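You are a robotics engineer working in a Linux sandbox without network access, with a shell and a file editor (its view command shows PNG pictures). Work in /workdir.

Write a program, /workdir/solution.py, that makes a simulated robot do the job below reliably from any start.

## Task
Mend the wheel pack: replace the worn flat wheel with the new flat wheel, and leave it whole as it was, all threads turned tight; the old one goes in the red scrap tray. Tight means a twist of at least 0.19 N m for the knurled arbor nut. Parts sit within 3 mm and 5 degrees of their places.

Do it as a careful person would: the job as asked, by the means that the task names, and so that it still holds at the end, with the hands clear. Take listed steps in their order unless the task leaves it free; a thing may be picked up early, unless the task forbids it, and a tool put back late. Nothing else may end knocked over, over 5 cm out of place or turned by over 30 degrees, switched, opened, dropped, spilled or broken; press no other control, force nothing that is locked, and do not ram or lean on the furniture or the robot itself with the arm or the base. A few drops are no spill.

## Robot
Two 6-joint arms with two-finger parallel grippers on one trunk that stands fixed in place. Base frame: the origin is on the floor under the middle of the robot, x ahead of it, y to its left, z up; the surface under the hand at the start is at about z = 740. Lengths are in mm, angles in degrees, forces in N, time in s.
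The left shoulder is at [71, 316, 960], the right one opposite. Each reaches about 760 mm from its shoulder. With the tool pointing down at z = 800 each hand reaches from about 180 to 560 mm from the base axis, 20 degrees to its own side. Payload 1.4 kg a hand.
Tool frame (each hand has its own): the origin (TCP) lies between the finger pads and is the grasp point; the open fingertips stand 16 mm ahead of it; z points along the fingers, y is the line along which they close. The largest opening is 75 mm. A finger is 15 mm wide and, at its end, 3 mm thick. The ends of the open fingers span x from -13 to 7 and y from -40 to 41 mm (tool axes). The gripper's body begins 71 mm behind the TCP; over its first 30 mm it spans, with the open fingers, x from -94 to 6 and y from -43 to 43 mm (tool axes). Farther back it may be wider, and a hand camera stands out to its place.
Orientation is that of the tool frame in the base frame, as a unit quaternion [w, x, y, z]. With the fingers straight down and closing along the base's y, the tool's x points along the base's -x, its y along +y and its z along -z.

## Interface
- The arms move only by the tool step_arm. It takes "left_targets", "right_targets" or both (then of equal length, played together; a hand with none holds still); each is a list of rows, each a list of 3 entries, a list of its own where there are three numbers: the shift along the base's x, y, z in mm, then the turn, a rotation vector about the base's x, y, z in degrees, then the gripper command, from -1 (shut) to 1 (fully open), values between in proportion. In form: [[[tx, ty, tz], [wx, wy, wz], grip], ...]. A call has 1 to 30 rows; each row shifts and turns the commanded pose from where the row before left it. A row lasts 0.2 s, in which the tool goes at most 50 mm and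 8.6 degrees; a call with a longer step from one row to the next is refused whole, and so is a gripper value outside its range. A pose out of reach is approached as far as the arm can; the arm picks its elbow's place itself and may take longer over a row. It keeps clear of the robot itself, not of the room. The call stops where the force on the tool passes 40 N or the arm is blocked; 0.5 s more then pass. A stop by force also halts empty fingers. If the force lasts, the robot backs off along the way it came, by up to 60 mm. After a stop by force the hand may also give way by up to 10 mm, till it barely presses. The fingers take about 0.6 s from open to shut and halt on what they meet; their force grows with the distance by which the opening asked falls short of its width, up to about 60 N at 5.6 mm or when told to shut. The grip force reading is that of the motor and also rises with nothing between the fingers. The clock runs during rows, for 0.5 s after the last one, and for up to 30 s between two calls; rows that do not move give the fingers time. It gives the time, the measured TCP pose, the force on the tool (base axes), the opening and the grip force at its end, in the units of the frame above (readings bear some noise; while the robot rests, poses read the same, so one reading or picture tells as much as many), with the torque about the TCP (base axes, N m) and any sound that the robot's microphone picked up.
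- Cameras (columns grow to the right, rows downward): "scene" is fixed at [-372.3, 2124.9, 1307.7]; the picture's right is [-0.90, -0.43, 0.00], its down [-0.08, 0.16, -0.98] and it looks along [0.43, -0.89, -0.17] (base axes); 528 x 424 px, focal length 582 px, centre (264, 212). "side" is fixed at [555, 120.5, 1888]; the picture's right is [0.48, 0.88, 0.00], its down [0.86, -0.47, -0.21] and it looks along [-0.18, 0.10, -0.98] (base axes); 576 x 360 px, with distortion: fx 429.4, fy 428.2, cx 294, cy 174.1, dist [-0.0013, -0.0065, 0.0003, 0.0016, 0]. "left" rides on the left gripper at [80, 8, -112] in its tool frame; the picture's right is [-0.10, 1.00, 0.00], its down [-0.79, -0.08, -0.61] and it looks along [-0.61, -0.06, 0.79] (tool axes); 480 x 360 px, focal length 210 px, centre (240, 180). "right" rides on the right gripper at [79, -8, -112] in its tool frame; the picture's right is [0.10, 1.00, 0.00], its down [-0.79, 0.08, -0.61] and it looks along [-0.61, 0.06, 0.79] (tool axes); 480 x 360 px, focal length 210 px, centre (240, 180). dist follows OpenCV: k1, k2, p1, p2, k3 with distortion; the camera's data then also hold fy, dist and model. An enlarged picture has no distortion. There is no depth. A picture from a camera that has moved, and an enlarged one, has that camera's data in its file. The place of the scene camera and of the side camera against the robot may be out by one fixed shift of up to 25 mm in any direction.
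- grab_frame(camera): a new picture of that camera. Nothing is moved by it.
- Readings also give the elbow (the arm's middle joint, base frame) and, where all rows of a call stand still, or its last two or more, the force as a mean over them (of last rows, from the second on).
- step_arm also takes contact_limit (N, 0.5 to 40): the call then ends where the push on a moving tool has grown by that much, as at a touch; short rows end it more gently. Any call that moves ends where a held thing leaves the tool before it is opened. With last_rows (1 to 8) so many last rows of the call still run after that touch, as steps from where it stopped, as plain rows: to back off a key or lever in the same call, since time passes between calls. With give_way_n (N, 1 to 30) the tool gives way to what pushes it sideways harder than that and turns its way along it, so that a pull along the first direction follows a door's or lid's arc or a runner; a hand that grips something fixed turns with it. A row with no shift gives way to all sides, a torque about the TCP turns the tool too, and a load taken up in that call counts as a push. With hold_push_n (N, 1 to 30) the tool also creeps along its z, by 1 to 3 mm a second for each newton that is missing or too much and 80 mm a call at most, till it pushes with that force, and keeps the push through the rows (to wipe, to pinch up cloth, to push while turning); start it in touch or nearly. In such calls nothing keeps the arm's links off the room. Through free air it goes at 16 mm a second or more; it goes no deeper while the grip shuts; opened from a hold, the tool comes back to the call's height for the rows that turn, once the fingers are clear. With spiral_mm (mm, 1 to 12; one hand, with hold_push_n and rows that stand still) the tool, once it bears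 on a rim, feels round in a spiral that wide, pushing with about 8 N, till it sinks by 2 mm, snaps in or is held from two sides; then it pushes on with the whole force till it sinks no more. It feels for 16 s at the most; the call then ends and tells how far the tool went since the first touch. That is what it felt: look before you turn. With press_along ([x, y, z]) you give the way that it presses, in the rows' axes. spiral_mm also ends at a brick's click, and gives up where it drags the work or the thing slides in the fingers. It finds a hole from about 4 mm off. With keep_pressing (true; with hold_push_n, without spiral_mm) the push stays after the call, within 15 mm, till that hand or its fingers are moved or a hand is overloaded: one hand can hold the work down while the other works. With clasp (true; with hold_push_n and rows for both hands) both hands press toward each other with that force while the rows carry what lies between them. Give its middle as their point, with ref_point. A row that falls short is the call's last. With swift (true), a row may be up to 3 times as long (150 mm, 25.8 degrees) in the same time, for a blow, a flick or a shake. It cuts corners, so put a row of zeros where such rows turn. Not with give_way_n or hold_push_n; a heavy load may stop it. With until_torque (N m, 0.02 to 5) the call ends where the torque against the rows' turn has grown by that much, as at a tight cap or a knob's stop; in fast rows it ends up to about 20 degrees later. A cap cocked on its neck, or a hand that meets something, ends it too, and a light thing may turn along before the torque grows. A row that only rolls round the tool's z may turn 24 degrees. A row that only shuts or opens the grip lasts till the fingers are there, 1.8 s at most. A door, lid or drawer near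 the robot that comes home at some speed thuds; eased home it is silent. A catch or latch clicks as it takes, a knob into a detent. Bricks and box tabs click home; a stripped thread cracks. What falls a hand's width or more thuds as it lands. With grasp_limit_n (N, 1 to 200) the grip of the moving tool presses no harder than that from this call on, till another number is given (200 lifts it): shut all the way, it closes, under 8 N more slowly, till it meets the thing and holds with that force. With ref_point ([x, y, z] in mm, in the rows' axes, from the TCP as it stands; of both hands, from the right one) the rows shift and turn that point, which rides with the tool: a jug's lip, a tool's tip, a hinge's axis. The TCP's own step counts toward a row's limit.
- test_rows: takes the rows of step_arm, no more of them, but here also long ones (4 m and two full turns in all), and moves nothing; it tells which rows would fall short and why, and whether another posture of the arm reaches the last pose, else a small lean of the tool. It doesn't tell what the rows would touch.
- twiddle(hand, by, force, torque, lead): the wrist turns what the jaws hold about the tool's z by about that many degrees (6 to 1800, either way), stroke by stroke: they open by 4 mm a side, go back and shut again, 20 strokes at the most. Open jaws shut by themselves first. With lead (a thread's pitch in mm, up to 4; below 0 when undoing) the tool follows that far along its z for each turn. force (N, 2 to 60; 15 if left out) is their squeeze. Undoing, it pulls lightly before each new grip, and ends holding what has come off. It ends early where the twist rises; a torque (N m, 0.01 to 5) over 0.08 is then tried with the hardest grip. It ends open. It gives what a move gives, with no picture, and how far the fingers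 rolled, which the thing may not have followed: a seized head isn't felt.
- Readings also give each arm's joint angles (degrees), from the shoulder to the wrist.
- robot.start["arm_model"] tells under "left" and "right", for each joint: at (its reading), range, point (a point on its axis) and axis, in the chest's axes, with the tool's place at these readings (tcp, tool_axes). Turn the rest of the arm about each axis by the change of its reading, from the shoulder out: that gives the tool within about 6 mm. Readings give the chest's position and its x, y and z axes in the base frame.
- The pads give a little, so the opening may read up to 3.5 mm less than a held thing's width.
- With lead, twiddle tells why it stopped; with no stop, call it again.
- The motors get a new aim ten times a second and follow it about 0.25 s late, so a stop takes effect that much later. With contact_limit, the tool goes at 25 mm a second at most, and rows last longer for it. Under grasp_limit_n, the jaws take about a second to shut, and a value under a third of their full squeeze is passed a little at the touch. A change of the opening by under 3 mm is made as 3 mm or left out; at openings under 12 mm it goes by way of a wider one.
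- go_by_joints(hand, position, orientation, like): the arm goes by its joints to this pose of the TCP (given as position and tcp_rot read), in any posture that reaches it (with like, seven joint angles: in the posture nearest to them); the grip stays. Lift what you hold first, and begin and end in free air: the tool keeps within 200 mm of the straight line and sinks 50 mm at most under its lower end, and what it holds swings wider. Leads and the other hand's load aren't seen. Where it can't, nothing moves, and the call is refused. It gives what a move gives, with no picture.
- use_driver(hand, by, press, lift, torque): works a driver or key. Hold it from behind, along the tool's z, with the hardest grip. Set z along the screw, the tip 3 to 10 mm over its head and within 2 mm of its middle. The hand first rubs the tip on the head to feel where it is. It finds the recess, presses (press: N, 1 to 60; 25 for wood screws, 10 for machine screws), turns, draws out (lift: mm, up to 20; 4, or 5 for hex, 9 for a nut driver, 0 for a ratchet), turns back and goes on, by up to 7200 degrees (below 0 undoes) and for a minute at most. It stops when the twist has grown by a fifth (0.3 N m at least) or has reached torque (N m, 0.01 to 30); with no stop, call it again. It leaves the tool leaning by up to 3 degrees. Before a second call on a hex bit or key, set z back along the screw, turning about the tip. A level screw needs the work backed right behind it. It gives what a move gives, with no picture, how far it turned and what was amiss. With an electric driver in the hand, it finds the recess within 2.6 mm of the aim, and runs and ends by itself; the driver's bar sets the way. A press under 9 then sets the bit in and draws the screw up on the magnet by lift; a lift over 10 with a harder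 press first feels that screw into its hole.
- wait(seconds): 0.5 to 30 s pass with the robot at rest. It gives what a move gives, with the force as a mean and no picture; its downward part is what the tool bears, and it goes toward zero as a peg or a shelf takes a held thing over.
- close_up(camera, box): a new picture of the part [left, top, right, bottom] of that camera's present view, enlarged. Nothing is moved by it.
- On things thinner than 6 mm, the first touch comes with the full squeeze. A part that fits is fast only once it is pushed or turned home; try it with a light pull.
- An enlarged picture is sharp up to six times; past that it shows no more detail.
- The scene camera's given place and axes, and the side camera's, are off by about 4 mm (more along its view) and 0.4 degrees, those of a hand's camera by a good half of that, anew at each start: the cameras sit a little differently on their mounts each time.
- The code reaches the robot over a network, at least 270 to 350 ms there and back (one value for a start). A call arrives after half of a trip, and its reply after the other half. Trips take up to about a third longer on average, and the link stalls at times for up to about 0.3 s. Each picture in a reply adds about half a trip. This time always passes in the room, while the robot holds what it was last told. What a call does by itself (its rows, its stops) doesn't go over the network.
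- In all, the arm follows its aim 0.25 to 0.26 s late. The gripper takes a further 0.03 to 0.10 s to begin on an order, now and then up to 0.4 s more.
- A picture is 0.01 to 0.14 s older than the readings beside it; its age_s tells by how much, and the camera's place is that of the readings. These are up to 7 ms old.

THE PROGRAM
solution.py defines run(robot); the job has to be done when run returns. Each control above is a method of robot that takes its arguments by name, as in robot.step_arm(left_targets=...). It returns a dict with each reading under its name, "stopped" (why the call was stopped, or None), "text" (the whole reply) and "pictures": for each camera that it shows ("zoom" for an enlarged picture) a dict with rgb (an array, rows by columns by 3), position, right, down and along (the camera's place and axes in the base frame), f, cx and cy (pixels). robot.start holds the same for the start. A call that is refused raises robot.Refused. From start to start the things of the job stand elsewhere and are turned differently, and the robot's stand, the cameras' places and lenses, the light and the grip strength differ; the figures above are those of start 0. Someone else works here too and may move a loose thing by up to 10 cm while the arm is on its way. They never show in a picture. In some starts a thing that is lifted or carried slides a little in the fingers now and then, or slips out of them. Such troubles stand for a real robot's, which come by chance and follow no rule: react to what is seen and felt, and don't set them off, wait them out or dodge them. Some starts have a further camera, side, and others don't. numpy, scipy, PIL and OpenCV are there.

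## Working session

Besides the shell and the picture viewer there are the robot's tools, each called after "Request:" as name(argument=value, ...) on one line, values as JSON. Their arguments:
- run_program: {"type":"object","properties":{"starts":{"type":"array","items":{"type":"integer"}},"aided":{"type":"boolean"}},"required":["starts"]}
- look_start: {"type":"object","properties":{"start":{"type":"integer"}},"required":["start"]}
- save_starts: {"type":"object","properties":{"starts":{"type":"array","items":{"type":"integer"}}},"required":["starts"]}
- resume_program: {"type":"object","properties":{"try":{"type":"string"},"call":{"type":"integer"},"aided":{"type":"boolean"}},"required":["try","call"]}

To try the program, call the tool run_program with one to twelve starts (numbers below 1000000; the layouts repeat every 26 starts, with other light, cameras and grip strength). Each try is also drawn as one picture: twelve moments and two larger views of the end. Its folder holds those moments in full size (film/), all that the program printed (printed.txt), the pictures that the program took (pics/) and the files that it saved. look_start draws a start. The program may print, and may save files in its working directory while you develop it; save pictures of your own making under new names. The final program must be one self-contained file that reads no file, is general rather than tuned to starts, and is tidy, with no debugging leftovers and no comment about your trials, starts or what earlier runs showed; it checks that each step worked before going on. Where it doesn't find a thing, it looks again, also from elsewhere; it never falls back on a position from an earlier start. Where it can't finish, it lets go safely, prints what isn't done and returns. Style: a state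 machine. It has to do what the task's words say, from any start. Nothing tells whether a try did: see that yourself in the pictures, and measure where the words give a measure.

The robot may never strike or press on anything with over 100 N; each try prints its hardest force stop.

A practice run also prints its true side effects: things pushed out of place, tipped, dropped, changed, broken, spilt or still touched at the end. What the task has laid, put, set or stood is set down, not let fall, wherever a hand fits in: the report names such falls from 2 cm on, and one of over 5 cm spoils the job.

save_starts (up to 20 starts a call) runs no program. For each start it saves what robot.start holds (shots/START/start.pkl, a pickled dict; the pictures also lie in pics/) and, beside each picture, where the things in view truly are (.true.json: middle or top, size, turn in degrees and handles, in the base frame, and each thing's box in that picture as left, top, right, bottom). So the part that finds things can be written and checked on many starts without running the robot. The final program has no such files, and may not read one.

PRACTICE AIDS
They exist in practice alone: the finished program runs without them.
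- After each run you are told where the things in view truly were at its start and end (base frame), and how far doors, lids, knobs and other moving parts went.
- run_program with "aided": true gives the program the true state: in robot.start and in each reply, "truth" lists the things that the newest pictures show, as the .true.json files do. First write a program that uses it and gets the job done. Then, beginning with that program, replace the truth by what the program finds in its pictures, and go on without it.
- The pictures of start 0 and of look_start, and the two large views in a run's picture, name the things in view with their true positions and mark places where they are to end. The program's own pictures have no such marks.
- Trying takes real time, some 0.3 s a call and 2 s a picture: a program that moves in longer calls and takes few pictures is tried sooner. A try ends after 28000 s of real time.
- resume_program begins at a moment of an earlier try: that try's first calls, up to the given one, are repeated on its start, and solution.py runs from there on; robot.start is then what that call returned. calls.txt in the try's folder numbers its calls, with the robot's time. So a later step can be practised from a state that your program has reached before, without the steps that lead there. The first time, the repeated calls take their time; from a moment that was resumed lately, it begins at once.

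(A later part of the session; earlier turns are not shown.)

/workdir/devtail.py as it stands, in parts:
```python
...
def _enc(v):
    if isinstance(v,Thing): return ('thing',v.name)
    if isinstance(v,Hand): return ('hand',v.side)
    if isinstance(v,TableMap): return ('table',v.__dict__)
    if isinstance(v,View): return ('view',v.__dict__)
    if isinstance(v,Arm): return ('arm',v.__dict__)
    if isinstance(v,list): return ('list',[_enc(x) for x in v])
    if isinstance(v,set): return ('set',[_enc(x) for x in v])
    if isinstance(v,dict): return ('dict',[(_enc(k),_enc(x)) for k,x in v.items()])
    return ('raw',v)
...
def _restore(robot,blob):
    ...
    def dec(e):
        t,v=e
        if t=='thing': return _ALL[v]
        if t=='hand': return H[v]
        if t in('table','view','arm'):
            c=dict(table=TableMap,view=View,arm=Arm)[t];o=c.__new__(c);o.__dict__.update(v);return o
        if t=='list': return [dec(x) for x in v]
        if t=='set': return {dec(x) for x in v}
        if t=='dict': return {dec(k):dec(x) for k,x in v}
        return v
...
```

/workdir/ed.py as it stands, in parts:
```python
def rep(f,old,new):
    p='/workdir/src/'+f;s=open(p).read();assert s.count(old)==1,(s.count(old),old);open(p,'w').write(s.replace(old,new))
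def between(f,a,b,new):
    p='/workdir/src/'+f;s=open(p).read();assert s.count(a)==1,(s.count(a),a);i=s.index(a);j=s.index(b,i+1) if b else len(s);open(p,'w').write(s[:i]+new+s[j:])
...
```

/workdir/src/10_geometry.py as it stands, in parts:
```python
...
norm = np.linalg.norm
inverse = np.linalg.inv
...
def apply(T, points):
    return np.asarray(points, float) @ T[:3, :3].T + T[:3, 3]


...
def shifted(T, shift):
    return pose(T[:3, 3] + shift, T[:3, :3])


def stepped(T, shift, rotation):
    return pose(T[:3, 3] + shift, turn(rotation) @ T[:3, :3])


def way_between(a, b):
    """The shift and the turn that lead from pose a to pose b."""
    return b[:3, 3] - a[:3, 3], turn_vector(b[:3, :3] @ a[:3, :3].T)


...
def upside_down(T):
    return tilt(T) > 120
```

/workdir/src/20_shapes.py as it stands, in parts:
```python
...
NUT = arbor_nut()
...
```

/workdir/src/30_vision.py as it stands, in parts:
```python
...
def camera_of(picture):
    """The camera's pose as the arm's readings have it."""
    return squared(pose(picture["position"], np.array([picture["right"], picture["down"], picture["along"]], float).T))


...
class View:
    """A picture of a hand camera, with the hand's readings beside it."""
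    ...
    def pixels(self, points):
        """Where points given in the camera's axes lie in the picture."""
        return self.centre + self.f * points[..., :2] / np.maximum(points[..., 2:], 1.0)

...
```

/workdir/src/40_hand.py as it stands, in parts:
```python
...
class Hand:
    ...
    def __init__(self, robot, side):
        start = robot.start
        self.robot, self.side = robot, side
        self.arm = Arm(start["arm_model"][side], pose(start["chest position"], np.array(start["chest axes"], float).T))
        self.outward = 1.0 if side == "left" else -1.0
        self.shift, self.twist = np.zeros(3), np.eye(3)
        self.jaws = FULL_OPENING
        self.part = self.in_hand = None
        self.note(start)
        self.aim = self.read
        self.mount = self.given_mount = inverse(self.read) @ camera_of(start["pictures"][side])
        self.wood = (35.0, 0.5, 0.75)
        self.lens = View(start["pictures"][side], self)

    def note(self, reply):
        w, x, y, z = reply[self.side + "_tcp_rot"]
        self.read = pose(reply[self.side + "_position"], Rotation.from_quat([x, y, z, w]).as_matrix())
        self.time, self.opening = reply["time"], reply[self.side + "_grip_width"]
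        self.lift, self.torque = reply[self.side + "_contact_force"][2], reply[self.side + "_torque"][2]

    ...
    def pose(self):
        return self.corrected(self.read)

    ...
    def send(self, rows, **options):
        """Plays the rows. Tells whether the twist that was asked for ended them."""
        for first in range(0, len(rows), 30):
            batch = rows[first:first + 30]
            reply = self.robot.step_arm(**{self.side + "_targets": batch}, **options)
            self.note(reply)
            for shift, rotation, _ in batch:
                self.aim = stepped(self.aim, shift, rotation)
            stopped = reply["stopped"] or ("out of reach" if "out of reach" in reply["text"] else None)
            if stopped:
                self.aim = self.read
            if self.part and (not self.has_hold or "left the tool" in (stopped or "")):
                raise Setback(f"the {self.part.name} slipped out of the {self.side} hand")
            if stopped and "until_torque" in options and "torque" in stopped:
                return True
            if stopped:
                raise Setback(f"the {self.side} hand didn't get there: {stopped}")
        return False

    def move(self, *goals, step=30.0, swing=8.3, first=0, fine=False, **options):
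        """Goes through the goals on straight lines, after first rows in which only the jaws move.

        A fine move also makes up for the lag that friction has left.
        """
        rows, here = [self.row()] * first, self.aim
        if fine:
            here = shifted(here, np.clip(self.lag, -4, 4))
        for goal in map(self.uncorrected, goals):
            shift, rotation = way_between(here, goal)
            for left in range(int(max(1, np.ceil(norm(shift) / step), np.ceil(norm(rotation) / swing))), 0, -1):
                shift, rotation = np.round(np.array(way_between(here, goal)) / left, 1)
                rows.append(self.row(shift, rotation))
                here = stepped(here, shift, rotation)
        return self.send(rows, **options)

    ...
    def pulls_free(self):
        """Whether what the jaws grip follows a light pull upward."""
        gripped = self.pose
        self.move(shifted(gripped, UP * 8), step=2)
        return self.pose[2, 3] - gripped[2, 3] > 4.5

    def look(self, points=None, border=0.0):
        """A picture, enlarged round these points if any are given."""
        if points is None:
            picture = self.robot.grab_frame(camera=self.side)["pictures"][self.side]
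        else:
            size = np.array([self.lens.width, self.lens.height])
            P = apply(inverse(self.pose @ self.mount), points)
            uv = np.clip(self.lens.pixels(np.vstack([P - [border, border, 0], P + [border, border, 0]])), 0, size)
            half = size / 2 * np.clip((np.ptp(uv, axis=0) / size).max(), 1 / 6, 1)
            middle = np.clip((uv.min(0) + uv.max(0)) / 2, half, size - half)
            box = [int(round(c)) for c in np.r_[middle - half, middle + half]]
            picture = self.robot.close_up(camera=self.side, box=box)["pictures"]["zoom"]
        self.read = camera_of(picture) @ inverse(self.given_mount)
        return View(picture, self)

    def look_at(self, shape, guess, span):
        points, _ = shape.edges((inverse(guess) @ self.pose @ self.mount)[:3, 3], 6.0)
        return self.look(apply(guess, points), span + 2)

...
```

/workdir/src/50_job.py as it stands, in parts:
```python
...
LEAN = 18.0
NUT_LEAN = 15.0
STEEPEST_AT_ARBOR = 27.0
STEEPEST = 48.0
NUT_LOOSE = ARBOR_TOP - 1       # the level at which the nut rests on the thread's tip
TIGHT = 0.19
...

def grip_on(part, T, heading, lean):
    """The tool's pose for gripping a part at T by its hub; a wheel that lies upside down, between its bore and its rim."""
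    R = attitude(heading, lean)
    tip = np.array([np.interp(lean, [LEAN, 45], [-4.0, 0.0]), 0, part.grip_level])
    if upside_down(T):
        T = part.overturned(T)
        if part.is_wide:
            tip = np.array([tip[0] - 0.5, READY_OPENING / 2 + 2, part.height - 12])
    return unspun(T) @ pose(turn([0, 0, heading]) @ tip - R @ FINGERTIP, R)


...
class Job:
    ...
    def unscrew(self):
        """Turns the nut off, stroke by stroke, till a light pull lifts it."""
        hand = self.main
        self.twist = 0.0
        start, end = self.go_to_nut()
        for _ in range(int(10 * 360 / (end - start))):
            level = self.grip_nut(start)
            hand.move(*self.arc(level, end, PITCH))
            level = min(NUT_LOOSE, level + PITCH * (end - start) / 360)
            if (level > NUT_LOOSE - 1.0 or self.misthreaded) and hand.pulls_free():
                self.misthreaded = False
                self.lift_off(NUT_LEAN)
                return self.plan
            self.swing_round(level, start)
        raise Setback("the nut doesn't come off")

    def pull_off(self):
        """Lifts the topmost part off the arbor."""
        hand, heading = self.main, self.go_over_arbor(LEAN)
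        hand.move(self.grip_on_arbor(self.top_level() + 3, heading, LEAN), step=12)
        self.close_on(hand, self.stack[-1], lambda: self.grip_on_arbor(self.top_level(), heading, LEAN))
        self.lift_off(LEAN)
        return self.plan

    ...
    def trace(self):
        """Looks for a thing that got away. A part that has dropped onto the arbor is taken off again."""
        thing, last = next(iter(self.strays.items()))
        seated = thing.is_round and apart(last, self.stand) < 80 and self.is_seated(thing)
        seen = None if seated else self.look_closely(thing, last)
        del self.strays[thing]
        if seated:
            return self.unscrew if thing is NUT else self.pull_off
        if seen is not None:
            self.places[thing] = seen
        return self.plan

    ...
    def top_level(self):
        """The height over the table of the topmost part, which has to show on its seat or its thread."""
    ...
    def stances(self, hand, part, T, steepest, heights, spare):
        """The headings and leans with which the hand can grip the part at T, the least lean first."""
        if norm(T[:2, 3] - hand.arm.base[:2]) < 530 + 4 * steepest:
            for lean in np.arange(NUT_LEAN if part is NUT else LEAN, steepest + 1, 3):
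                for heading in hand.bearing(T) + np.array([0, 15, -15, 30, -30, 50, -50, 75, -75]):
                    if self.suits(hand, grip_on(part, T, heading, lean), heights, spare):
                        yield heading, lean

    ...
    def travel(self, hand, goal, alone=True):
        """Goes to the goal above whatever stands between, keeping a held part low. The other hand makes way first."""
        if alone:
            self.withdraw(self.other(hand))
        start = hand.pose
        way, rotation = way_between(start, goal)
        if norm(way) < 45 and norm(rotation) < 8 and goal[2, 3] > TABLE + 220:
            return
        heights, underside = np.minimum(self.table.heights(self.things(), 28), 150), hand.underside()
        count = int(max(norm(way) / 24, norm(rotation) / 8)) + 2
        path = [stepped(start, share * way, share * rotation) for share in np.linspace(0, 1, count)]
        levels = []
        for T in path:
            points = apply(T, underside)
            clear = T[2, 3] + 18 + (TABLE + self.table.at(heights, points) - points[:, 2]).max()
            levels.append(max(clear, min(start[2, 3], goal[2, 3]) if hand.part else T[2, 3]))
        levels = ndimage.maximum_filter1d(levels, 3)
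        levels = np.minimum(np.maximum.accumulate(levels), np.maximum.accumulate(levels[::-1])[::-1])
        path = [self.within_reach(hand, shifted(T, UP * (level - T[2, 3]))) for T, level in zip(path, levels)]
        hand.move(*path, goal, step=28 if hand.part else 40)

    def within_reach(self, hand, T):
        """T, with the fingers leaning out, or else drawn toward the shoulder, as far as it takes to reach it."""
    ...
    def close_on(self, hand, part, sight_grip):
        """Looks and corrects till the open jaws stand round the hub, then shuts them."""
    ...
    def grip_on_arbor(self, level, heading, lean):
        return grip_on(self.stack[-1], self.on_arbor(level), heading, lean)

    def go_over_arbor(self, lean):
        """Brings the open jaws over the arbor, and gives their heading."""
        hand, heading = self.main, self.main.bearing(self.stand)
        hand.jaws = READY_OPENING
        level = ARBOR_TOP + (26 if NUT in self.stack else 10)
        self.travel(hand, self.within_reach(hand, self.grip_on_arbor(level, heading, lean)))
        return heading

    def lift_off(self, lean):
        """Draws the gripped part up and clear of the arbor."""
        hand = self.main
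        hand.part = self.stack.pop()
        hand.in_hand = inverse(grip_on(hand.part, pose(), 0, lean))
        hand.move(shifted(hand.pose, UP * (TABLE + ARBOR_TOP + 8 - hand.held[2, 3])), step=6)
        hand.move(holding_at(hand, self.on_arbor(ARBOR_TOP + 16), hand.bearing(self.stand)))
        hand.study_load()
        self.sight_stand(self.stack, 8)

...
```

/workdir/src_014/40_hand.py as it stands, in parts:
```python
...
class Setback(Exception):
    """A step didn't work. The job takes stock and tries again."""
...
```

```bash
cd /workdir && cp -r src src_024 && cat ed.py && python3 - <<'EOF'
from ed import *
rep(H,'''            here = shifted(here, np.clip(self.lag, -4, 4))''','''            here = shifted(here, np.clip(self.lag, -7, [7, 7, 4]))''')
rep(H,'''        self.aim = self.read
        self.mount =''','''        self.aim, self.aim_is_sure = self.read, True
        self.mount =''')
rep(H,'''            if stopped:
                raise Setback(f"the {self.side} hand didn't get there: {stopped}")
        return False
''','''            if stopped:
                self.aim_is_sure = False
                raise Setback(f"the {self.side} hand didn't get there: {stopped}")
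        return False

    def renew_aim(self):
        """A stop under strain leaves the commanded pose unknown by some millimetres. An empty hand in free air shows it."""
        if not self.aim_is_sure and not self.part:
            shift, rotation = way_between(self.aim, self.read)
            self.aim = stepped(self.aim, shift - np.clip(shift, -1, 1), rotation - np.clip(rotation, -0.2, 0.2))
''')
between(H,'    def look(self, points=None, border=0.0):','    def look_at(','''    def picture(self, points, border):
        if points is None:
            return self.robot.grab_frame(camera=self.side)["pictures"][self.side]
        size = np.array([self.lens.width, self.lens.height])
        P = apply(inverse(self.pose @ self.mount), points)
        uv = np.clip(self.lens.pixels(np.vstack([P - [border, border, 0], P + [border, border, 0]])), 0, size)
        half = size / 2 * np.clip((np.ptp(uv, axis=0) / size).max(), 1 / 6, 1)
        middle = np.clip((uv.min(0) + uv.max(0)) / 2, half, size - half)
        box = [int(round(c)) for c in np.r_[middle - half, middle + half]]
        return self.robot.close_up(camera=self.side, box=box)["pictures"]["zoom"]

    def look(self, points=None, border=0.0):
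        """A view, enlarged round these points if any are given. It is taken anew while the arm still sways."""
        for pause in (0, 1, 1, 2):
            if pause:
                self.note(self.robot.wait(seconds=pause))
            before, picture = self.read, self.picture(points, border)
            self.read = camera_of(picture) @ inverse(self.given_mount)
            if norm(self.read[:3, 3] - before[:3, 3]) < 1.8:
                break
        return View(picture, self)

''')
rep(J,'''        hand.move(*path, goal, step=28 if hand.part else 40)
''','''        hand.move(*path, goal, step=28 if hand.part else 40)
        hand.renew_aim()
''')
rep(J,'''        hand, heading = self.main, self.go_over_arbor(LEAN)
        hand.move(self.grip_on_arbor(self.top_level() + 3, heading, LEAN), step=12)
        self.close_on(hand, self.stack[-1], lambda: self.grip_on_arbor(self.top_level(), heading, LEAN))
        self.lift_off(LEAN)
''','''        hand, part = self.main, self.stack[-1]
        lean = least_lean(part)
        heading = self.go_over_arbor(lean)
        hand.move(self.grip_on_arbor(self.top_level() + 3, heading, lean), step=12)
        self.close_on(hand, part, lambda: self.grip_on_arbor(self.top_level(), heading, lean))
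        if part is NUT and not hand.pulls_free():
            self.misthreaded = True
            raise Setback("the nut has caught in its thread")
        self.lift_off()
''')
rep(J,'''                self.lift_off(NUT_LEAN)''','''                self.lift_off()''')
rep(J,'''    def lift_off(self, lean):''','''    def lift_off(self):''')
rep(J,'''inverse(grip_on(hand.part, pose(), 0, lean))''','''inverse(grip_on(hand.part, pose(), 0, least_lean(hand.part)))''')
rep(J,'''def grip_on(part, T, heading, lean):''','''def least_lean(part):
    return NUT_LEAN if part is NUT else LEAN


def grip_on(part, T, heading, lean):''')
rep(J,'''            return self.unscrew if thing is NUT else self.pull_off
''','''            return self.pull_off
''')
rep(J,'''        if norm(T[:2, 3] - hand.arm.base[:2]) < 530 + 4 * steepest:
            for lean in np.arange(NUT_LEAN if part is NUT else LEAN, steepest + 1, 3):''','''        if part.is_wide and upside_down(T):
            steepest = min(steepest, STEEPEST_IN_BORE)
        if norm(T[:2, 3] - hand.arm.base[:2]) < 530 + 4 * steepest:
            for lean in np.arange(least_lean(part), steepest + 1, 3):''')
rep(J,'''STEEPEST = 48.0
''','''STEEPEST_IN_BORE = 27.0
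STEEPEST = 48.0
''')
EOF
sed -i "s/    if isinstance(v,set): return ('set'/    if isinstance(v,tuple) and any(isinstance(x,(Hand,Thing)) for x in v): return ('tuple',[_enc(x) for x in v])\n&/; s/        if t=='set': return {dec/        if t=='tuple': return tuple(dec(x) for x in v)\n&/" devtail.py; grep -n "def look\b\|def look(\|def look_at\|def picture" src/40_hand.py; sed -n 40,80p dev.py | cut -c1-220
```

```text
def rep(f,old,new):
    p='/workdir/src/'+f;s=open(p).read();assert s.count(old)==1,(s.count(old),old);open(p,'w').write(s.replace(old,new))
def between(f,a,b,new):
    p='/workdir/src/'+f;s=open(p).read();assert s.count(a)==1,(s.count(a),a);i=s.index(a);j=s.index(b,i+1) if b else len(s);open(p,'w').write(s[:i]+new+s[j:])
J='50_job.py';H='40_hand.py';M='35_table.py';V='30_vision.py';S='20_shapes.py';G='10_geometry.py'
206:    def picture(self, points, border):
217:    def look(self, points=None, border=0.0):
228:    def look_at(self, shape, guess, span):
    while True:
        try:S.append(pickle.load(f))
        except EOFError:break
    return S
def jobat(run,call,robot=None):
    s=open('/workdir/devtail.py').read()
    g=dict(globals(),_pk=pickle);exec(s[s.index('_ALL='):s.index('for _n in')],g)
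    return g['_restore'](robot,[x for x in states(run) if x[0]<=call][-1][2])
def ik(A,goal):
    angles=np.array([0.0, 40, 0, 90, 50, 90, 0])
    for _ in range(60):
        T,Jm=A.forward(angles);error=np.r_[goal[:3,3]-T[:3,3],200*cv2.Rodrigues(goal[:3,:3]@T[:3,:3].T)[0].ravel()]
        step=np.degrees(np.linalg.solve(Jm.T@Jm+25*np.eye(6),Jm.T@error));angles[A.moving]+=step*min(1,25/(1e-9+np.abs(step).max()))
    return angles
class FH:
    def __init__(s,tool,cam,opening,wood=(35,.5,.75)): s.pose=tool;s.mount=inverse(tool)@cam;s.opening=opening;s.wood=wood
def fullview(run,r,file):
    """full frame taken at the pose of find record r"""
    j=json.load(open(f'/workdir/runs/{run}/pics/{file}.json'));C=r['camera']
    return View(dict(rgb=np.array(Image.open(f'/workdir/runs/{run}/pics/{file}.png').convert('RGB')),f=j['f'],cx=j['cx'],cy=j['cy']),FH(r['tool'],C,r['opening'],r['wood']))
def views(run):
    f=open(f'/workdir/runs/{run}/views.pkl','rb');S={}
    while True:
        try:r=pickle.load(f);S[r['n']]=r
        except EOFError:break
    return S
```

```bash
cd /workdir && cat src/05_head.py src/10_geometry.py src/20_shapes.py src/90_run.py
```

```text
"""Replaces the worn flat wheel of the wheel pack and scraps the old one.

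The arms' readings are some millimetres and degrees off, so every grip and
every fit is steered by the hand's own camera: the known shapes of the things
are laid on the edges in its picture. The work is a state machine (class Job).
"""

from functools import cached_property

import cv2
import numpy as np
from scipy import ndimage
from scipy.spatial.transform import Rotation


class Setback(Exception):
    """A step didn't work. The job takes stock and tries again."""


# --------------------------------------------------------------------------
# Geometry. Poses are 4 x 4 matrices; lengths in mm, angles in degrees.
# --------------------------------------------------------------------------

TABLE = 740.0
UP = np.array([0.0, 0.0, 1.0])
FINGERS_DOWN = np.diag([-1.0, 1.0, -1.0])
norm = np.linalg.norm
inverse = np.linalg.inv


def turn(vector):
    return cv2.Rodrigues(np.radians(np.asarray(vector, float)))[0]


def turn_vector(matrix):
    return np.degrees(Rotation.from_matrix(matrix).as_rotvec())


def pose(position=(0, 0, 0), rotation=None):
    T = np.eye(4)
    T[:3, 3] = position
    if rotation is not None:
        T[:3, :3] = rotation
    return T


def squared(T):
    """T with its axes made square again."""
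    return pose(T[:3, 3], Rotation.from_matrix(T[:3, :3]).as_matrix())


def apply(T, points):
    return np.asarray(points, float) @ T[:3, :3].T + T[:3, 3]


def unit(v):
    return v / np.maximum(norm(v, axis=-1, keepdims=True), 1e-12)


def angle_between(a, b):
    return float(np.degrees(np.arctan2(norm(np.cross(a, b)), np.dot(a, b))))


def turn_onto(a, b):
    """The smallest rotation that takes direction a to direction b."""
    return turn(unit(np.cross(a, b)) * angle_between(a, b))


def attitude(heading, lean):
    """Tool axes with level jaws and the fingers leaning out from straight down."""
    return turn([0, 0, heading]) @ turn([0, -lean, 0]) @ FINGERS_DOWN


def shifted(T, shift):
    return pose(T[:3, 3] + shift, T[:3, :3])


def stepped(T, shift, rotation):
    return pose(T[:3, 3] + shift, turn(rotation) @ T[:3, :3])


def way_between(a, b):
    """The shift and the turn that lead from pose a to pose b."""
    return b[:3, 3] - a[:3, 3], turn_vector(b[:3, :3] @ a[:3, :3].T)


def around(T, radius, low, high):
    """Points on a drum that stands at T."""
    a = np.radians(np.arange(0, 360, 30))
    return apply(T, np.vstack([np.c_[radius * np.cos(a), radius * np.sin(a), z + 0 * a] for z in (low, high)]))


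def standing(place, height=0.0):
    """The upright pose over a place on the table."""
    return pose([place[0], place[1], TABLE + height])


def unspun(T):
    """The pose of a round thing, without the turn about its own axis."""
    return pose(T[:3, 3], turn_onto(UP, T[:3, 2]))


def apart(a, b):
    """The distance between two poses, seen from above."""
    return norm(a[:2, 3] - b[:2, 3])


def heading_of(T):
    return np.degrees(np.arctan2(-T[0, 1], T[1, 1]))


def tilt(T):
    return angle_between(UP, T[:3, 2])


def upside_down(T):
    return tilt(T) > 120


# --------------------------------------------------------------------------
# Shapes of the things. Each has its origin in the middle of its underside.
# --------------------------------------------------------------------------

class Shape:
    """Edges to look for in a picture, and solids that can hide them."""

    def __init__(self):
        self.circles = []   # (x, y, z, radius)
        self.lines = []     # (from, to)
        self.barrels = []   # (from, to, radius): round faces, seen by their outline
        self.cones = []     # (low, high, radius at low, radius at high, radius of the bore): solid
        self.boxes = []     # (low corner, high corner): solid
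        self.by_outline = False
        self.play = 0.4         # how far its edges in a picture may lie from these
        self.least_shown = 0.0  # the share of its edges that a picture has to have in view

    @property
    def is_round(self):
        return not self.lines and not self.boxes

    def spun(self, T, step):
        """The poses that look different as the shape is turned in steps where it stands."""
        return [T] if self.is_round else [T @ pose(rotation=turn([0, 0, a])) for a in range(0, 180, step)]

    def rings(self, *rings):
        self.circles += [(0, 0, z, r) for r, z in rings]
        return self

    def drum(self, radius, low, high, bore=0.0):
        self.barrels.append((UP * low, UP * high, radius))
        return self.cone(low, high, radius, radius, bore)

    def cone(self, low, high, r_low, r_high, bore=0.0):
        self.cones.append((low, high, r_low, r_high, bore))
        return self

    def box(self, low, high):
        self.boxes.append((np.array(low, float), np.array(high, float)))
        return self

    def frame(self, x, y, z, corner, radius):
        """Four rounded edges that run round a rectangle, without its corners."""
        for s in (-1, 1):
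            self.barrels.append((np.array([s * x, corner - y, z]), np.array([s * x, y - corner, z]), radius))
            self.barrels.append((np.array([corner - x, s * y, z]), np.array([x - corner, s * y, z]), radius))
        return self

    def add(self, other, lift=0.0):
        self.circles += [(x, y, z + lift, r) for x, y, z, r in other.circles]
        self.lines += [(a + UP * lift, b + UP * lift) for a, b in other.lines]
        self.barrels += [(a + UP * lift, b + UP * lift, r) for a, b, r in other.barrels]
        self.cones += [(a + lift, b + lift, *radii) for a, b, *radii in other.cones]
        self.boxes += [(a + UP * lift, b + UP * lift) for a, b in other.boxes]
        return self

    def edges(self, eye, spacing):
        """Points on the edges that the shape doesn't hide from eye, and their tangents."""
        runs = []
        for x, y, z, r in self.circles:
            a = np.linspace(0, 2 * np.pi, max(12, int(2 * np.pi * r / spacing)), endpoint=False)
            c, s = np.cos(a), np.sin(a)
            runs.append((np.c_[x + r * c, y + r * s, z + 0 * a], np.c_[-s, c, 0 * a]))
        lines = list(self.lines)
        for a, b, r in self.barrels:
            across = np.cross(unit(b - a), eye - a)
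            toward = min(1.0, r / max(norm(across), 1e-6))
            for side in (-1, 1):
                out = r * (toward * unit(np.cross(across, b - a)) + side * np.sqrt(1 - toward ** 2) * unit(across))
                lines.append((a + out, b + out))
        for a, b in lines:
            a, b = np.array(a, float), np.array(b, float)
            n = max(1, int(norm(b - a) / spacing))
            runs.append((a + np.outer((np.arange(n) + 0.5) / n, b - a), np.tile(unit(b - a), (n, 1))))
        points = np.vstack([p for p, _ in runs])
        tangents = np.vstack([t for _, t in runs])
        seen = ~self.hides(points, eye, -0.4)
        if self.by_outline:
            seen &= ~self.hides(points, 2 * points - eye, -0.4)
        return points[seen], tangents[seen]

    def hides(self, points, eye, margin):
        """Whether the solids, grown by margin, stand between eye and each point."""
        ray = eye - points
        ray = np.where(np.abs(ray) < 1e-6, 1e-6, ray)
        hidden = np.zeros(len(points), bool)
        under, over = np.where(ray[:, 2] > 0, [[abs(margin)], [margin]], [[margin], [abs(margin)]])
        for low, high, r_low, r_high, bore in self.cones:
            ta = (low - under - points[:, 2]) / ray[:, 2]
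            tb = (high + over - points[:, 2]) / ray[:, 2]
            t0, t1 = np.maximum(np.minimum(ta, tb), 0), np.minimum(np.maximum(ta, tb), 1)
            nearest = -np.sum(points[:, :2] * ray[:, :2], 1) / np.sum(ray[:, :2] ** 2, 1)
            p = points + ray * np.array([t0, t1, np.clip(nearest, t0, t1)])[..., None]
            r, wall = np.hypot(p[..., 0], p[..., 1]), np.interp(p[..., 2], [low, high], [r_low, r_high])
            hidden |= (t0 < t1) & (r < wall + margin).any(0) & (r > bore - margin).any(0)
        for low, high in self.boxes:
            ta, tb = (low - margin - points) / ray, (high + margin - points) / ray
            hidden |= np.maximum(np.minimum(ta, tb).max(1), 0) < np.minimum(np.maximum(ta, tb).min(1), 1)
        return hidden


class Thing(Shape):
    """Something on the table. band is the ring that bears its colour: inner radius, outer radius, height."""

    def __init__(self, name, colour, band, radius, height):
        super().__init__()
        self.name, self.colour, self.band, self.radius, self.height = name, colour, band, radius, height
        self.grip_level, self.least_shown = None, 0.6
        self.is_wide = radius > 30
        self.good_fit = 0.53 if self.is_wide else 0.62  # the share of its edges that a picture has to bear out

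    def overturned(self, T):
        """The pose in which the thing takes up the same room the other way up."""
        return T @ pose(UP * self.height, turn([180, 0, 0]))

    def hub(self, foot, grip_level):
        """Adds the bored boss that makes a part's top. The fingertips reach down to grip_level on it."""
        self.grip_level, top = grip_level, self.height
        self.rings((BORE + 1, top), (BORE, top - 1), (BORE, 1), (19.35, top), (20, top - 0.65), (20, foot))
        self.rings(*[(BORE + 1, 0)] * 6)    # weighs heavily: the bore's mouth tells which way up a wheel lies
        return self.drum(20, foot, top, BORE)


def flat_wheel(name, colour):
    wheel = Thing(name, colour, (43, 50, 10), 50, 21).hub(9.8, 12)
    return wheel.rings((43, 0), (50, 0), (50, 9.8), (43, 9.8)).drum(50, 0, 9.8, BORE)


def bevel_wheel():
    wheel = Thing("bevel wheel", "brown", (36, 44, 7), 45, 18).hub(8, 10)
    return wheel.rings((36, 0), (45, 0), (41, 8), (36, 8)).cone(0, 8, 45, 41, BORE)


def dish_wheel():
    wheel = Thing("dish wheel", "red", (37, 40, 8.8), 40, 16).hub(5.8, 8)
    return wheel.rings((31, 0), (40, 8.8), (37, 8.8), (33, 5.8)).cone(0, 5.8, 31, 37, BORE).cone(5.8, 8.8, 37, 40, 37)


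def arbor_nut():
    nut = Thing("knurled arbor nut", "dark", (9, 18, 12), 19, 16)
    nut.grip_level = 4.5
    nut.rings((8.9, 0), (18, 0), (18.7, 1.1), (18.7, 15.1), (18, 16), (8.9, 16), (8.25, 15.4))
    return nut.drum(18.8, 0.5, 15.8, 8.25)


def scrap_tray():
    tray = Thing("red scrap tray", "red", (0, 82, 10), 98, 22)
    tray.by_outline, tray.least_shown, tray.play, tray.good_fit = True, 0.35, 1.2, 0.65
    a = np.radians(np.add.outer([0, 90, 180, 270], [0.1, 30, 60, 89.9]).ravel())
    rim = np.c_[60 * np.sign(np.cos(a)) + 10 * np.cos(a), 65 * np.sign(np.sin(a)) + 10 * np.sin(a), 0 * a]
    for z in (0.8, 21.4):
        tray.lines += zip(rim + UP * z, np.roll(rim, 1, 0) + UP * z)
    for x, y in ((69.8, 66), (67, 72), (61, 74.8)):
        tray.box((-x, -y, 0.8), (x, y, 21.4))
    return tray


BORE = 10.2
SEAT = 44.0
SHOULDER = 107.0
ARBOR_TOP = 119.0
PITCH = 1.5
TRAY_FLOOR = 4.0

NEW = flat_wheel("new flat wheel", "green")
WORN = flat_wheel("worn flat wheel", "dark")
BEVEL = bevel_wheel()
SPACER = Thing("thick spacer", "blue", (12, 19, 9), 20, 10).hub(0.65, 2.5)
THIN_SPACER = Thing("thin spacer", None, None, 20, 8).hub(0.65, None)
DISH = dish_wheel()
NUT = arbor_nut()
TRAY = scrap_tray()
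WORN_PACK = [WORN, BEVEL, SPACER, DISH, NUT]
MENDED_PACK = [NEW, BEVEL, SPACER, DISH, NUT]


def top_of(parts):
    return SEAT + sum(part.height for part in parts)


def stand_with(parts):
    """The bolted-down stand with these parts on its arbor, lowest first."""
    stand = Thing("wheel pack", "blue", (45, 70, 14), 85, 125)
    stand.least_shown = 0.2
    stand.frame(52.2, 62.1, 10.6, 3, 2.6).frame(52.2, 62.1, 2.6, 3, 2.6).box((-54, -64, 0.8), (54, 64, 12.4))
    stand.circles += [(x, y, z, r) for x in (-42.1, 42.1) for y in (-52.1, 52.1) for z, r in ((14.2, 5.45), (16.6, 3.25))]
    stand.rings((29, 13.9), (29, 18.25), (27.5, 20), (25, 20), (25, 35.3), (24.4, 36))
    stand.drum(29, 14, 18.25).drum(25, 20, 35.3).add(THIN_SPACER, SEAT - THIN_SPACER.height)
    stand.drum(10, SEAT, SHOULDER).drum(7.8, SHOULDER + 2, ARBOR_TOP - 1.5).rings((10, SHOULDER), (6.2, ARBOR_TOP))
    for i, part in enumerate(parts):
        stand.add(part, top_of(parts[:i]))
    return stand


def fingers_at(opening):
    """The outline of both fingers as their camera sees it, in tool axes."""
    corners = [(-28.1, 0, -13), (-5.5, 0, 13), (5.5, 0, 13), (5.5, 2.8, 13.9),
               (5.9, 2.9, 12), (6.2, 7.55, -14.7), (6.6, 14.9, -33)]
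    fingers = Shape()
    for side in (-1, 1):
        chain = [(x, side * (opening / 2 + y), z) for x, y, z in corners]
        fingers.lines += list(zip(chain, chain[1:]))
    return fingers


def run(robot):
    job = Job(robot)
    job.run(job.survey)
```

```bash
cd /workdir && cat src/30_vision.py src/35_table.py; awk 'length>130{print FILENAME":"FNR": "length}' src/*.py | tr '\n' ' '; awk 'length>120' src/*.py | wc -l
```

```text
# --------------------------------------------------------------------------
# Vision: a shape's pose is found by laying its edges on those of a picture.
# --------------------------------------------------------------------------

# Cross-sections of a finger in tool axes: z, least x, greatest x, thickness.
FINGER = [(13, -5.5, 5.5, 3), (-15, -30, 6.5, 7.5), (-71, -84, 7.5, 31)]


def camera_of(picture):
    """The camera's pose as the arm's readings have it."""
    return squared(pose(picture["position"], np.array([picture["right"], picture["down"], picture["along"]], float).T))


def best_of(fits):
    return max(fits, key=lambda fit: fit[1])


class View:
    """A picture of a hand camera, with the hand's readings beside it."""

    def __init__(self, picture, hand):
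        self.rgb = np.asarray(picture["rgb"], np.uint8)
        self.height, self.width = self.rgb.shape[:2]
        self.f = float(picture["f"])
        self.centre = np.array([picture["cx"], picture["cy"]], float) - 0.5
        self.tool, self.camera, self.opening, self.wood = hand.pose, hand.pose @ hand.mount, hand.opening, hand.wood
        self.tone = cv2.GaussianBlur(self.rgb.astype(np.float32) + 25, (0, 0), 0.8)
        self.clear = self.clear_of_fingers()

    def pixels(self, points):
        """Where points given in the camera's axes lie in the picture."""
        return self.centre + self.f * points[..., :2] / np.maximum(points[..., 2:], 1.0)

    def project(self, points):
        return self.pixels(apply(inverse(self.camera), points))

    def clear_of_fingers(self):
        mask = np.ones((self.height, self.width), np.uint8)
        half = self.opening / 2
        solids = [[(x, y, z) for x in (-94, 12) for y in (-70, 70) for z in (-68, -110)]]
        for side in (-1, 1):
            for pair in zip(FINGER, FINGER[1:]):
                solids.append([(x, side * y, z + 1.5) for z, x0, x1, thick in pair
                               for x in (x0 - 1, x1 + 1) for y in (half - 1.5, half + thick + 2)])
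        for solid in solids:
            corners = np.clip(self.project(apply(self.tool, solid)), -9000, 9000)
            cv2.fillConvexPoly(mask, cv2.convexHull(corners.astype(np.int32)), 0)
        mask[:3] = mask[-3:] = mask[:, :3] = mask[:, -3:] = 0
        return mask.astype(bool)

    def is_clear(self, uv):
        u = np.clip(np.rint(uv[..., 0]), 0, self.width - 1).astype(int)
        v = np.clip(np.rint(uv[..., 1]), 0, self.height - 1).astype(int)
        return self.clear[v, u]

    def outline(self, shape, T, others):
        """The edge points of shape, at T in the camera's axes, that this picture can show; also their share of all."""
        eye = inverse(T)[:3, 3]
        points, tangents = shape.edges(eye, np.clip(5 * norm(eye) / self.f, 1.0, 4.0))
        P = apply(T, points)
        keep = self.is_clear(self.pixels(P)) & (P[:, 2] > 20)
        for other, where in others:
            back = inverse(where) @ self.camera
            keep &= ~other.hides(apply(back, P), back[:3, 3], 1.0)
        return points[keep], tangents[keep], keep.sum() / max(len(keep), 1)

    def normals(self, T, points, tangents):
        P = apply(T, points)
        uv = self.pixels(P)
        along = unit(self.pixels(apply(T, points + 0.05 * tangents)) - uv)
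        return P, uv, np.c_[-along[:, 1], along[:, 0]]

    def steps_across(self, uv, normal, reach):
        """Edges met along each normal: their offsets in pixels and their clearness from 0 to 1."""
        s = np.arange(-reach - 2, reach + 3, dtype=float)
        along = np.c_[normal[:, 1], -normal[:, 0]]
        line = uv[:, None] + s[None, :, None] * normal[:, None]
        profile = 0
        for k in (-3, -1.5, 0, 1.5, 3):
            at = (line + k * along[:, None]).astype(np.float32)
            profile = profile + cv2.remap(self.tone, at, None, cv2.INTER_LINEAR, borderMode=cv2.BORDER_REPLICATE) / 5
        g = norm(profile[:, 2:] - profile[:, :-2], axis=2) / 2
        a, b, c = g[:, :-2], g[:, 1:-1], g[:, 2:]
        peak = (b > a) & (b >= c) & self.is_clear(line[:, 2:-2])
        offset = s[2:-2] + np.clip(0.5 * (c - a) / np.maximum(2 * b - a - c, 1e-6), -0.5, 0.5)
        contrast = norm(np.log(profile[:, 3:-1] / profile[:, 1:-3]), axis=2) / 2
        return offset, peak * contrast ** 2 / (contrast ** 2 + 0.05 ** 2)

    def refine(self, shape, T, prior, others, reaches, sway, slack):
        """Pulls the pose T onto the edges nearby. sway and slack are the doubt about prior's axes and place."""
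        stiffness = np.diag(np.repeat([slack ** -2.0, sway ** -2.0], 3))
        if shape.is_round:
            stiffness[3:, 3:] += 100 * np.outer(prior[:3, 2], prior[:3, 2])
        for reach in reaches:
            points, tangents, _ = self.outline(shape, T, others)
            if len(points) < 20:
                break
            _, uv0, normal = self.normals(T, points, tangents)
            offset, strength = self.steps_across(uv0, normal, reach)
            rows = np.arange(len(points))
            for width in np.array([0.5, 0.4, 0.3, 0.25]) * reach:
                P = apply(T, points)
                gap = offset - np.sum((self.pixels(P) - uv0) * normal, 1)[:, None]
                pull = strength * np.exp(-0.5 * (gap / width) ** 2)
                best = pull.argmax(1)
                error, weight = gap[rows, best], pull[rows, best] / max(width, 1.5) ** 2
                g = self.f / P[:, 2:] * np.c_[normal, -np.sum(normal * P[:, :2], 1) / P[:, 2]]
                J = np.c_[g, np.radians(np.cross(P - T[:3, 3], g))]
                off = np.r_[prior[:3, 3] - T[:3, 3], turn_vector(prior[:3, :3] @ T[:3, :3].T)]
                step = np.linalg.solve((J.T * weight) @ J + stiffness, J.T @ (weight * error) + stiffness @ off)
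                T = pose(T[:3, 3] + step[:3], turn(step[3:]) @ T[:3, :3])
        return T

    def support(self, shape, T, others, play):
        """The share of the shape's edges that the picture bears out, to within about play (mm)."""
        points, tangents, shown = self.outline(shape, T, others)
        if len(points) < 20 or shape.is_round and abs(angle_between(T[:3, 2], T[:3, 3]) - 90) < 13:
            return 0.0
        P, uv, normal = self.normals(T, points, tangents)
        width = max(1.0, play * self.f / P[:, 2].mean())
        offset, strength = self.steps_across(uv, normal, int(2 * width) + 2)
        borne_out = (strength * np.exp(-0.5 * (offset / width) ** 2)).max(1).mean()
        return float(borne_out * shown / max(shown, shape.least_shown))

    @cached_property
    def edge_maps(self):
        """Half-size maps of how clearly an edge of each of eight directions passes nearby."""
        small = np.log(cv2.resize(self.tone, None, fx=0.5, fy=0.5, interpolation=cv2.INTER_AREA))
        gx, gy = (cv2.Sobel(small, cv2.CV_32F, *d, scale=0.125) for d in ((1, 0), (0, 1)))
        xx, yy, xy = (gx * gx).sum(2), (gy * gy).sum(2), (gx * gy).sum(2)
        direction = 0.5 * np.arctan2(2 * xy, xx - yy)
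        strength = (xx + yy) / (xx + yy + 0.1 ** 2) * self.clear[::2, ::2][:len(xx), :xx.shape[1]]
        maps = np.array([strength * np.cos(direction - k * np.pi / 8) ** 8 for k in range(8)])
        return np.array([cv2.GaussianBlur(m, (0, 0), 1.0) for m in maps - maps.mean(0)])

    def candidates(self, shape, T, others, span, count):
        """The likeliest poses within span (mm, across the line of sight) of T."""
        points, tangents, _ = self.outline(shape, T, others)
        if len(points) < 20:
            return []
        middle = apply(T, points).mean(0)
        n = int(np.clip(span * self.f / middle[2] / 2, 3, 60))
        pad = 2 * n + 40
        maps = np.pad(self.edge_maps, ((0, 0), (pad, pad), (pad, pad)))
        every = max(1, len(points) // 250)
        found = []
        for roll in (-4, 0, 4):
            for scale in (0.94, 1.0, 1.06):
                S = pose(middle * (scale - 1), turn(unit(middle) * roll)) @ T
                _, uv, normal = self.normals(S, points[::every], tangents[::every])
                bins = np.rint(np.arctan2(normal[:, 1], normal[:, 0]) * 8 / np.pi).astype(int) % 8
                cells = np.clip(np.rint(uv / 2 - 0.25), -30, [self.width / 2 + 30, self.height / 2 + 30]).astype(int) + pad
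                score = sum(maps[k, v - n:v + n + 1, u - n:u + n + 1] for k, (u, v) in zip(bins, cells))
                peaks = np.argwhere(score == ndimage.maximum_filter(score, 7))
                for v, u in sorted(peaks, key=lambda p: -score[tuple(p)])[:2]:
                    aim = middle + np.array([u - n, v - n, 0]) * 2 * middle[2] / self.f
                    found.append((score[v, u], pose(rotation=turn_onto(middle, aim)) @ S))
        return [S for _, S in sorted(found, key=lambda c: -c[0])[:count]]

    def find(self, shape, guess, span=0.0, others=(), sway=4.0, slack=20.0):
        """The pose of shape near guess, and how well the picture bears it out."""
        prior = squared(inverse(self.camera) @ guess)
        starts = [prior] + (self.candidates(shape, prior, others, span, 4) if span else [])
        fits = [self.refine(shape, T, prior, others, (12, 8, 5, 3), sway, max(slack, span)) for T in starts]
        return best_of((self.camera @ T, self.support(shape, T, others, shape.play)) for T in fits)

    @cached_property
    def hsv(self):
        return cv2.split(cv2.cvtColor(self.rgb.astype(np.float32) / 255, cv2.COLOR_RGB2HSV))

    def tone_of_wood(self):
        """The hue, saturation and brightness that the table has in this camera."""
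        hue, saturation, _ = self.hsv
        woody = (hue > 22) & (hue < 55) & (saturation > 0.25) & self.clear
        return [np.median(channel[woody]) for channel in self.hsv] if woody.mean() > 0.03 else self.wood

    def colour(self, name):
        """Which pixels have this colour."""
        (hue, saturation, value), wood = self.hsv, self.wood
        if name == "wood":
            return (hue > wood[0] - 13) & (hue < 66) & (saturation > 0.45 * wood[1]) & (value > 0.45 * wood[2])
        if name == "dark":
            return (value < 0.55 * wood[2]) & (saturation * value < 0.16) & ~(self.colour("green") & (saturation > 0.35))
        low, high, least = {"red": (-30, 14, 0.25), "brown": (8, wood[0] - 6, 0.3),
                            "green": (80, 175, 0.22), "blue": (190, 240, 0.35)}[name]
        return ((hue - low) % 360 < high - low) & (saturation > least) & (saturation * value > 0.04)

    def sharp_edges(self):
        """Which pixels lie on the edges of things. Shadows and the table's grain are softer."""
        tone = np.log(self.tone)
        return norm(tone - cv2.GaussianBlur(tone, (0, 0), 2.5), axis=2) > 0.13

    def keep_outlines(self, colour):
        """From now on the only edges are the convex outlines of the patches of this colour."""
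        patches = np.uint8(ndimage.binary_closing(cv2.medianBlur(np.uint8(self.colour(colour)), 5), iterations=2))
        for contour in cv2.findContours(patches, cv2.RETR_EXTERNAL, cv2.CHAIN_APPROX_SIMPLE)[-2]:
            cv2.fillConvexPoly(patches, cv2.convexHull(contour), 1)
        self.tone = cv2.GaussianBlur(np.dstack([np.float32(60 + 60 * patches)] * 3), (0, 0), 1.0)

    def sample(self, mask, points, others=()):
        """Whether each point shows in the mask, and whether it shows in the picture at all."""
        uv = self.project(points)
        shown = self.is_clear(uv) & (apply(inverse(self.camera), points)[:, 2] > 20)
        for other, where in others:
            back = inverse(where)
            shown &= ~other.hides(apply(back, points), apply(back, self.camera[:3, 3]), 3.0)
        u, v = np.rint(uv[shown]).astype(int).T
        hit = np.zeros(len(points), bool)
        hit[shown] = mask[v, u]
        return hit, shown

    def has_colour(self, thing, T, others=()):
        if not thing.is_round:
            return True
        inner, outer, level = thing.band
        hit, shown = self.sample(self.colour(thing.colour), around(T, 0.35 * inner + 0.65 * outer, level, level), others)
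        return hit.mean() >= max(0.4 * shown.mean(), 0.25)


# --------------------------------------------------------------------------
# A map of the table: where it is bare, and how high things stand on it.
# --------------------------------------------------------------------------

FINGER_ROOM = 35.0
WALL = 400.0    # how high a wall counts, which may stand at either end of the table


def reshaped(cells, operation, depth, width):
    """A map's layer after a morphological operation with an ellipse of these radii (mm)."""
    size = [2 * int(radius / TableMap.CELL) + 1 for radius in (width, depth)]
    return cv2.morphologyEx(cells.astype(np.float32), operation, cv2.getStructuringElement(cv2.MORPH_ELLIPSE, size))


class TableMap:
    CELL = 4.0
    CORNER = np.array([120.0, -760.0])
    SIZE = (200, 380)

    def __init__(self):
        self.xy = self.CORNER + self.CELL * np.moveaxis(np.indices(self.SIZE), 0, -1)
        self.top = np.zeros(self.SIZE, bool)    # the table's top, less a border
        self.bare = np.zeros(self.SIZE, bool)
        self.ground = np.ones(self.SIZE, bool)  # where a part can lie; elsewhere the room or a printed board shows
        self.unknown = np.zeros(self.SIZE)      # the heights of the things that aren't the job's

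    def lay_out(self, view, mask, level, others):
        """The cells that show in the picture's mask at this height over the table, and those in view."""
        points = np.c_[self.xy.reshape(-1, 2), np.full(self.bare.size, TABLE + level)]
        hit, shown = view.sample(mask, points, others)
        shown &= norm(points - view.camera[:3, 3], axis=1) < 2.6 * (view.camera[2, 3] - TABLE)
        return (hit & shown).reshape(self.SIZE), shown.reshape(self.SIZE)

    def draw(self, views, things):
        """Draws what these views show, trusting the nearer one. An unknown thing counts as the taller, the wider it is."""
        bare, shown = map(np.array, zip(*(self.lay_out(view, view.colour("wood"), 0, things) for view in views)))
        distance = np.where(shown, [self.distance(view.camera[:3, 3]) for view in views], np.inf)
        clutter = ndimage.binary_opening((shown & ~bare & (distance < 1.25 * distance.min(0))).any(0), np.ones((3, 3)))
        self.bare = shown.any(0) & ~clutter
        wide = np.argwhere(ndimage.binary_opening(self.bare, np.ones((3, 3)), iterations=12))
        if not len(wide):
            raise Setback("the table doesn't show")
        hull = cv2.fillConvexPoly(np.zeros(self.SIZE, np.uint8), cv2.convexHull(wide[:, ::-1].astype(np.int32)), 1) > 0
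        self.top = ndimage.binary_erosion(hull, iterations=4)
        for thing, T in things:
            clutter &= self.distance(T[:3, 3]) > thing.radius + 20
        boards = reshaped(reshaped(clutter, cv2.MORPH_CLOSE, 16, 70), cv2.MORPH_OPEN, 110, 130) * self.top
        self.ground = ndimage.binary_dilation(hull, iterations=5) & (reshaped(boards, cv2.MORPH_DILATE, 8, 160) == 0)
        clutter = ndimage.binary_opening(clutter & self.top, np.ones((5, 5))) | (boards > 0)
        self.unknown = clutter * np.maximum(65, 2 * self.CELL * ndimage.distance_transform_edt(clutter))
        self.unknown[:, ~ndimage.binary_erosion(self.top.any(0), iterations=5)] = WALL

    def distance(self, place):
        return norm(self.xy - place[:2], axis=2)

    def at(self, layer, points):
        cells = np.clip(np.rint((points[..., :2] - self.CORNER) / self.CELL), 0, np.array(self.SIZE) - 1).astype(int)
        return layer[cells[..., 0], cells[..., 1]]

    def vacate(self, place, radius):
        """Marks as bare the place from which a thing was taken."""
        self.bare |= self.distance(place) < radius

    def room(self, things):
        """Each cell's distance from the nearest thing or edge of the table. Small things need room for the fingers."""
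        free = self.bare & self.top & (self.heights(things, 8) == 0)
        room = ndimage.distance_transform_edt(free) * self.CELL
        for _, T in things:
            room = np.minimum(room, self.distance(T[:3, 3]) - FINGER_ROOM)
        return room

    def heights(self, things, berth, without=None):
        """How high things stand within berth of each cell."""
        heights = self.unknown
        for thing, T in things:
            if thing is without:
                continue
            local, radius = (self.xy - T[:2, 3]) @ T[:2, :2], self.distance(T[:3, 3])
            for _, high, r_low, r_high, _ in thing.cones:
                heights = np.maximum(heights, (high + max(0, T[2, 3] - TABLE)) * (radius < max(r_low, r_high)))
            for low, high in thing.boxes:
                heights = np.maximum(heights, high[2] * np.all((local > low[:2] - 2) & (local < high[:2] + 2), 2))
        return reshaped(heights, cv2.MORPH_DILATE, berth, berth)

    def likely_places(self, view, thing, others, last=None):
        """The places where the view shows a band of the thing's colour and size, the likeliest first."""
        inner, outer, level = thing.band
        hit, shown = self.lay_out(view, view.colour(thing.colour), level, others)
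        n = int((1.2 * outer + 30) / self.CELL)
        r = norm(np.indices((2 * n + 1, 2 * n + 1)) - n, axis=0) * self.CELL

        def share(low, high):
            ring = ((r >= low) & (r <= high)).astype(np.float32)
            hits, cells = (cv2.filter2D(m.astype(np.float32), -1, ring, borderType=cv2.BORDER_CONSTANT) for m in (hit, shown))
            return hits / np.maximum(cells, 0.5 * ring.sum() + 1)

        score = np.max([share(k * inner - 3, k * outer + 3) - share(k * outer + 14, k * outer + 28) - share(0, k * inner - 16)
                        for k in (0.88, 1.0, 1.16)], axis=0) * self.ground
        peaks = np.argwhere((score == ndimage.maximum_filter(score, 15)) & (score > 0.1))
        if last is not None:
            score = score - np.maximum(self.distance(last[:3, 3]), 100) / 400
        places = []
        for cell in sorted(map(tuple, peaks), key=lambda c: -score[c]):
            if all(norm(self.xy[cell] - other) > 30 for other in places):
                places.append(self.xy[cell])
        return places


src/50_job.py:18: 133 src/50_job.py:545: 132 src/50_job.py:658: 134 src/50_job.py:777: 147 20
```

```bash
cd /workdir && awk 'length>120{print FILENAME":"FNR": "$0}' src/*.py
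```

```text
src/20_shapes.py:186:     stand.circles += [(x, y, z, r) for x in (-42.1, 42.1) for y in (-52.1, 52.1) for z, r in ((14.2, 5.45), (16.6, 3.25))]
src/30_vision.py:152:                 cells = np.clip(np.rint(uv / 2 - 0.25), -30, [self.width / 2 + 30, self.height / 2 + 30]).astype(int) + pad
src/30_vision.py:183:             return (value < 0.55 * wood[2]) & (saturation * value < 0.16) & ~(self.colour("green") & (saturation > 0.35))
src/30_vision.py:216:         hit, shown = self.sample(self.colour(thing.colour), around(T, 0.35 * inner + 0.65 * outer, level, level), others)
src/35_table.py:35:         """Draws what these views show, trusting the nearer one. An unknown thing counts as the taller, the wider it is."""
src/35_table.py:94:             hits, cells = (cv2.filter2D(m.astype(np.float32), -1, ring, borderType=cv2.BORDER_CONSTANT) for m in (hit, shown))
src/35_table.py:97:         score = np.max([share(k * inner - 3, k * outer + 3) - share(k * outer + 14, k * outer + 28) - share(0, k * inner - 16)
src/40_hand.py:167:         """A stop under strain leaves the commanded pose unknown by some millimetres. An empty hand in free air shows it."""
src/50_job.py:18: TIPS = [pose(UP * tip / 2, turn(turn([0, 0, a]) @ [tip, 0, 0])) for tip, every in ((14, 60), (28, 45)) for a in range(0, 360, every)]
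src/50_job.py:26:     """The tool's pose for gripping a part at T by its hub; a wheel that lies upside down, between its bore and its rim."""
src/50_job.py:423:                 if not any(apart(self.places[part], T) < part.radius + other.radius and T[2, 3] > self.places[part][2, 3] + 2
src/50_job.py:441:                 ((300, 320, 1020, -12, 24), (250, 370, 1000, 8, 8), (330, 220, 1010, -35, 22), (420, 260, 1000, -10, 26),
src/50_job.py:492:         """The pose of a thing, from where the hand is, or None. One that lies free also corrects the hand's readings."""
src/50_job.py:510:                 yield [place @ tip for tip in TIPS] + [shifted(place, ray * rise / ray[2]) for rise in (25, 50, 75, 100)], 40
src/50_job.py:526:         likely = abs(tilt(seen) - 90) > 40 and -50 < seen[2, 3] - TABLE < 140 and self.table.at(self.table.ground, seen[:3, 3])
src/50_job.py:545:         edges &= ndimage.binary_erosion(shown, iterations=2) & (self.table.distance(place) < max(hand.part.radius, FINGER_ROOM) + 4)
src/50_job.py:585:         level, support = best_of((z, view.support(part, inverse(view.camera) @ self.on_arbor(z), (), 0.9)) for z in levels)
src/50_job.py:630:         options = [(user, STEEPEST_AT_ARBOR, 24), (user, STEEPEST_AT_ARBOR, 12), (user, STEEPEST, 12), (other, STEEPEST, 24)]
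src/50_job.py:658:             if heading is not None and (not taker or any(self.stances(taker, part, standing(place), STEEPEST_AT_ARBOR, heights, 12))):
src/50_job.py:777:             hand.move(holding_at(hand, self.on_arbor(max(seat - 3, level - (12 if entering else 20))), heading), step=3, fine=level > SHOULDER + 2)
```

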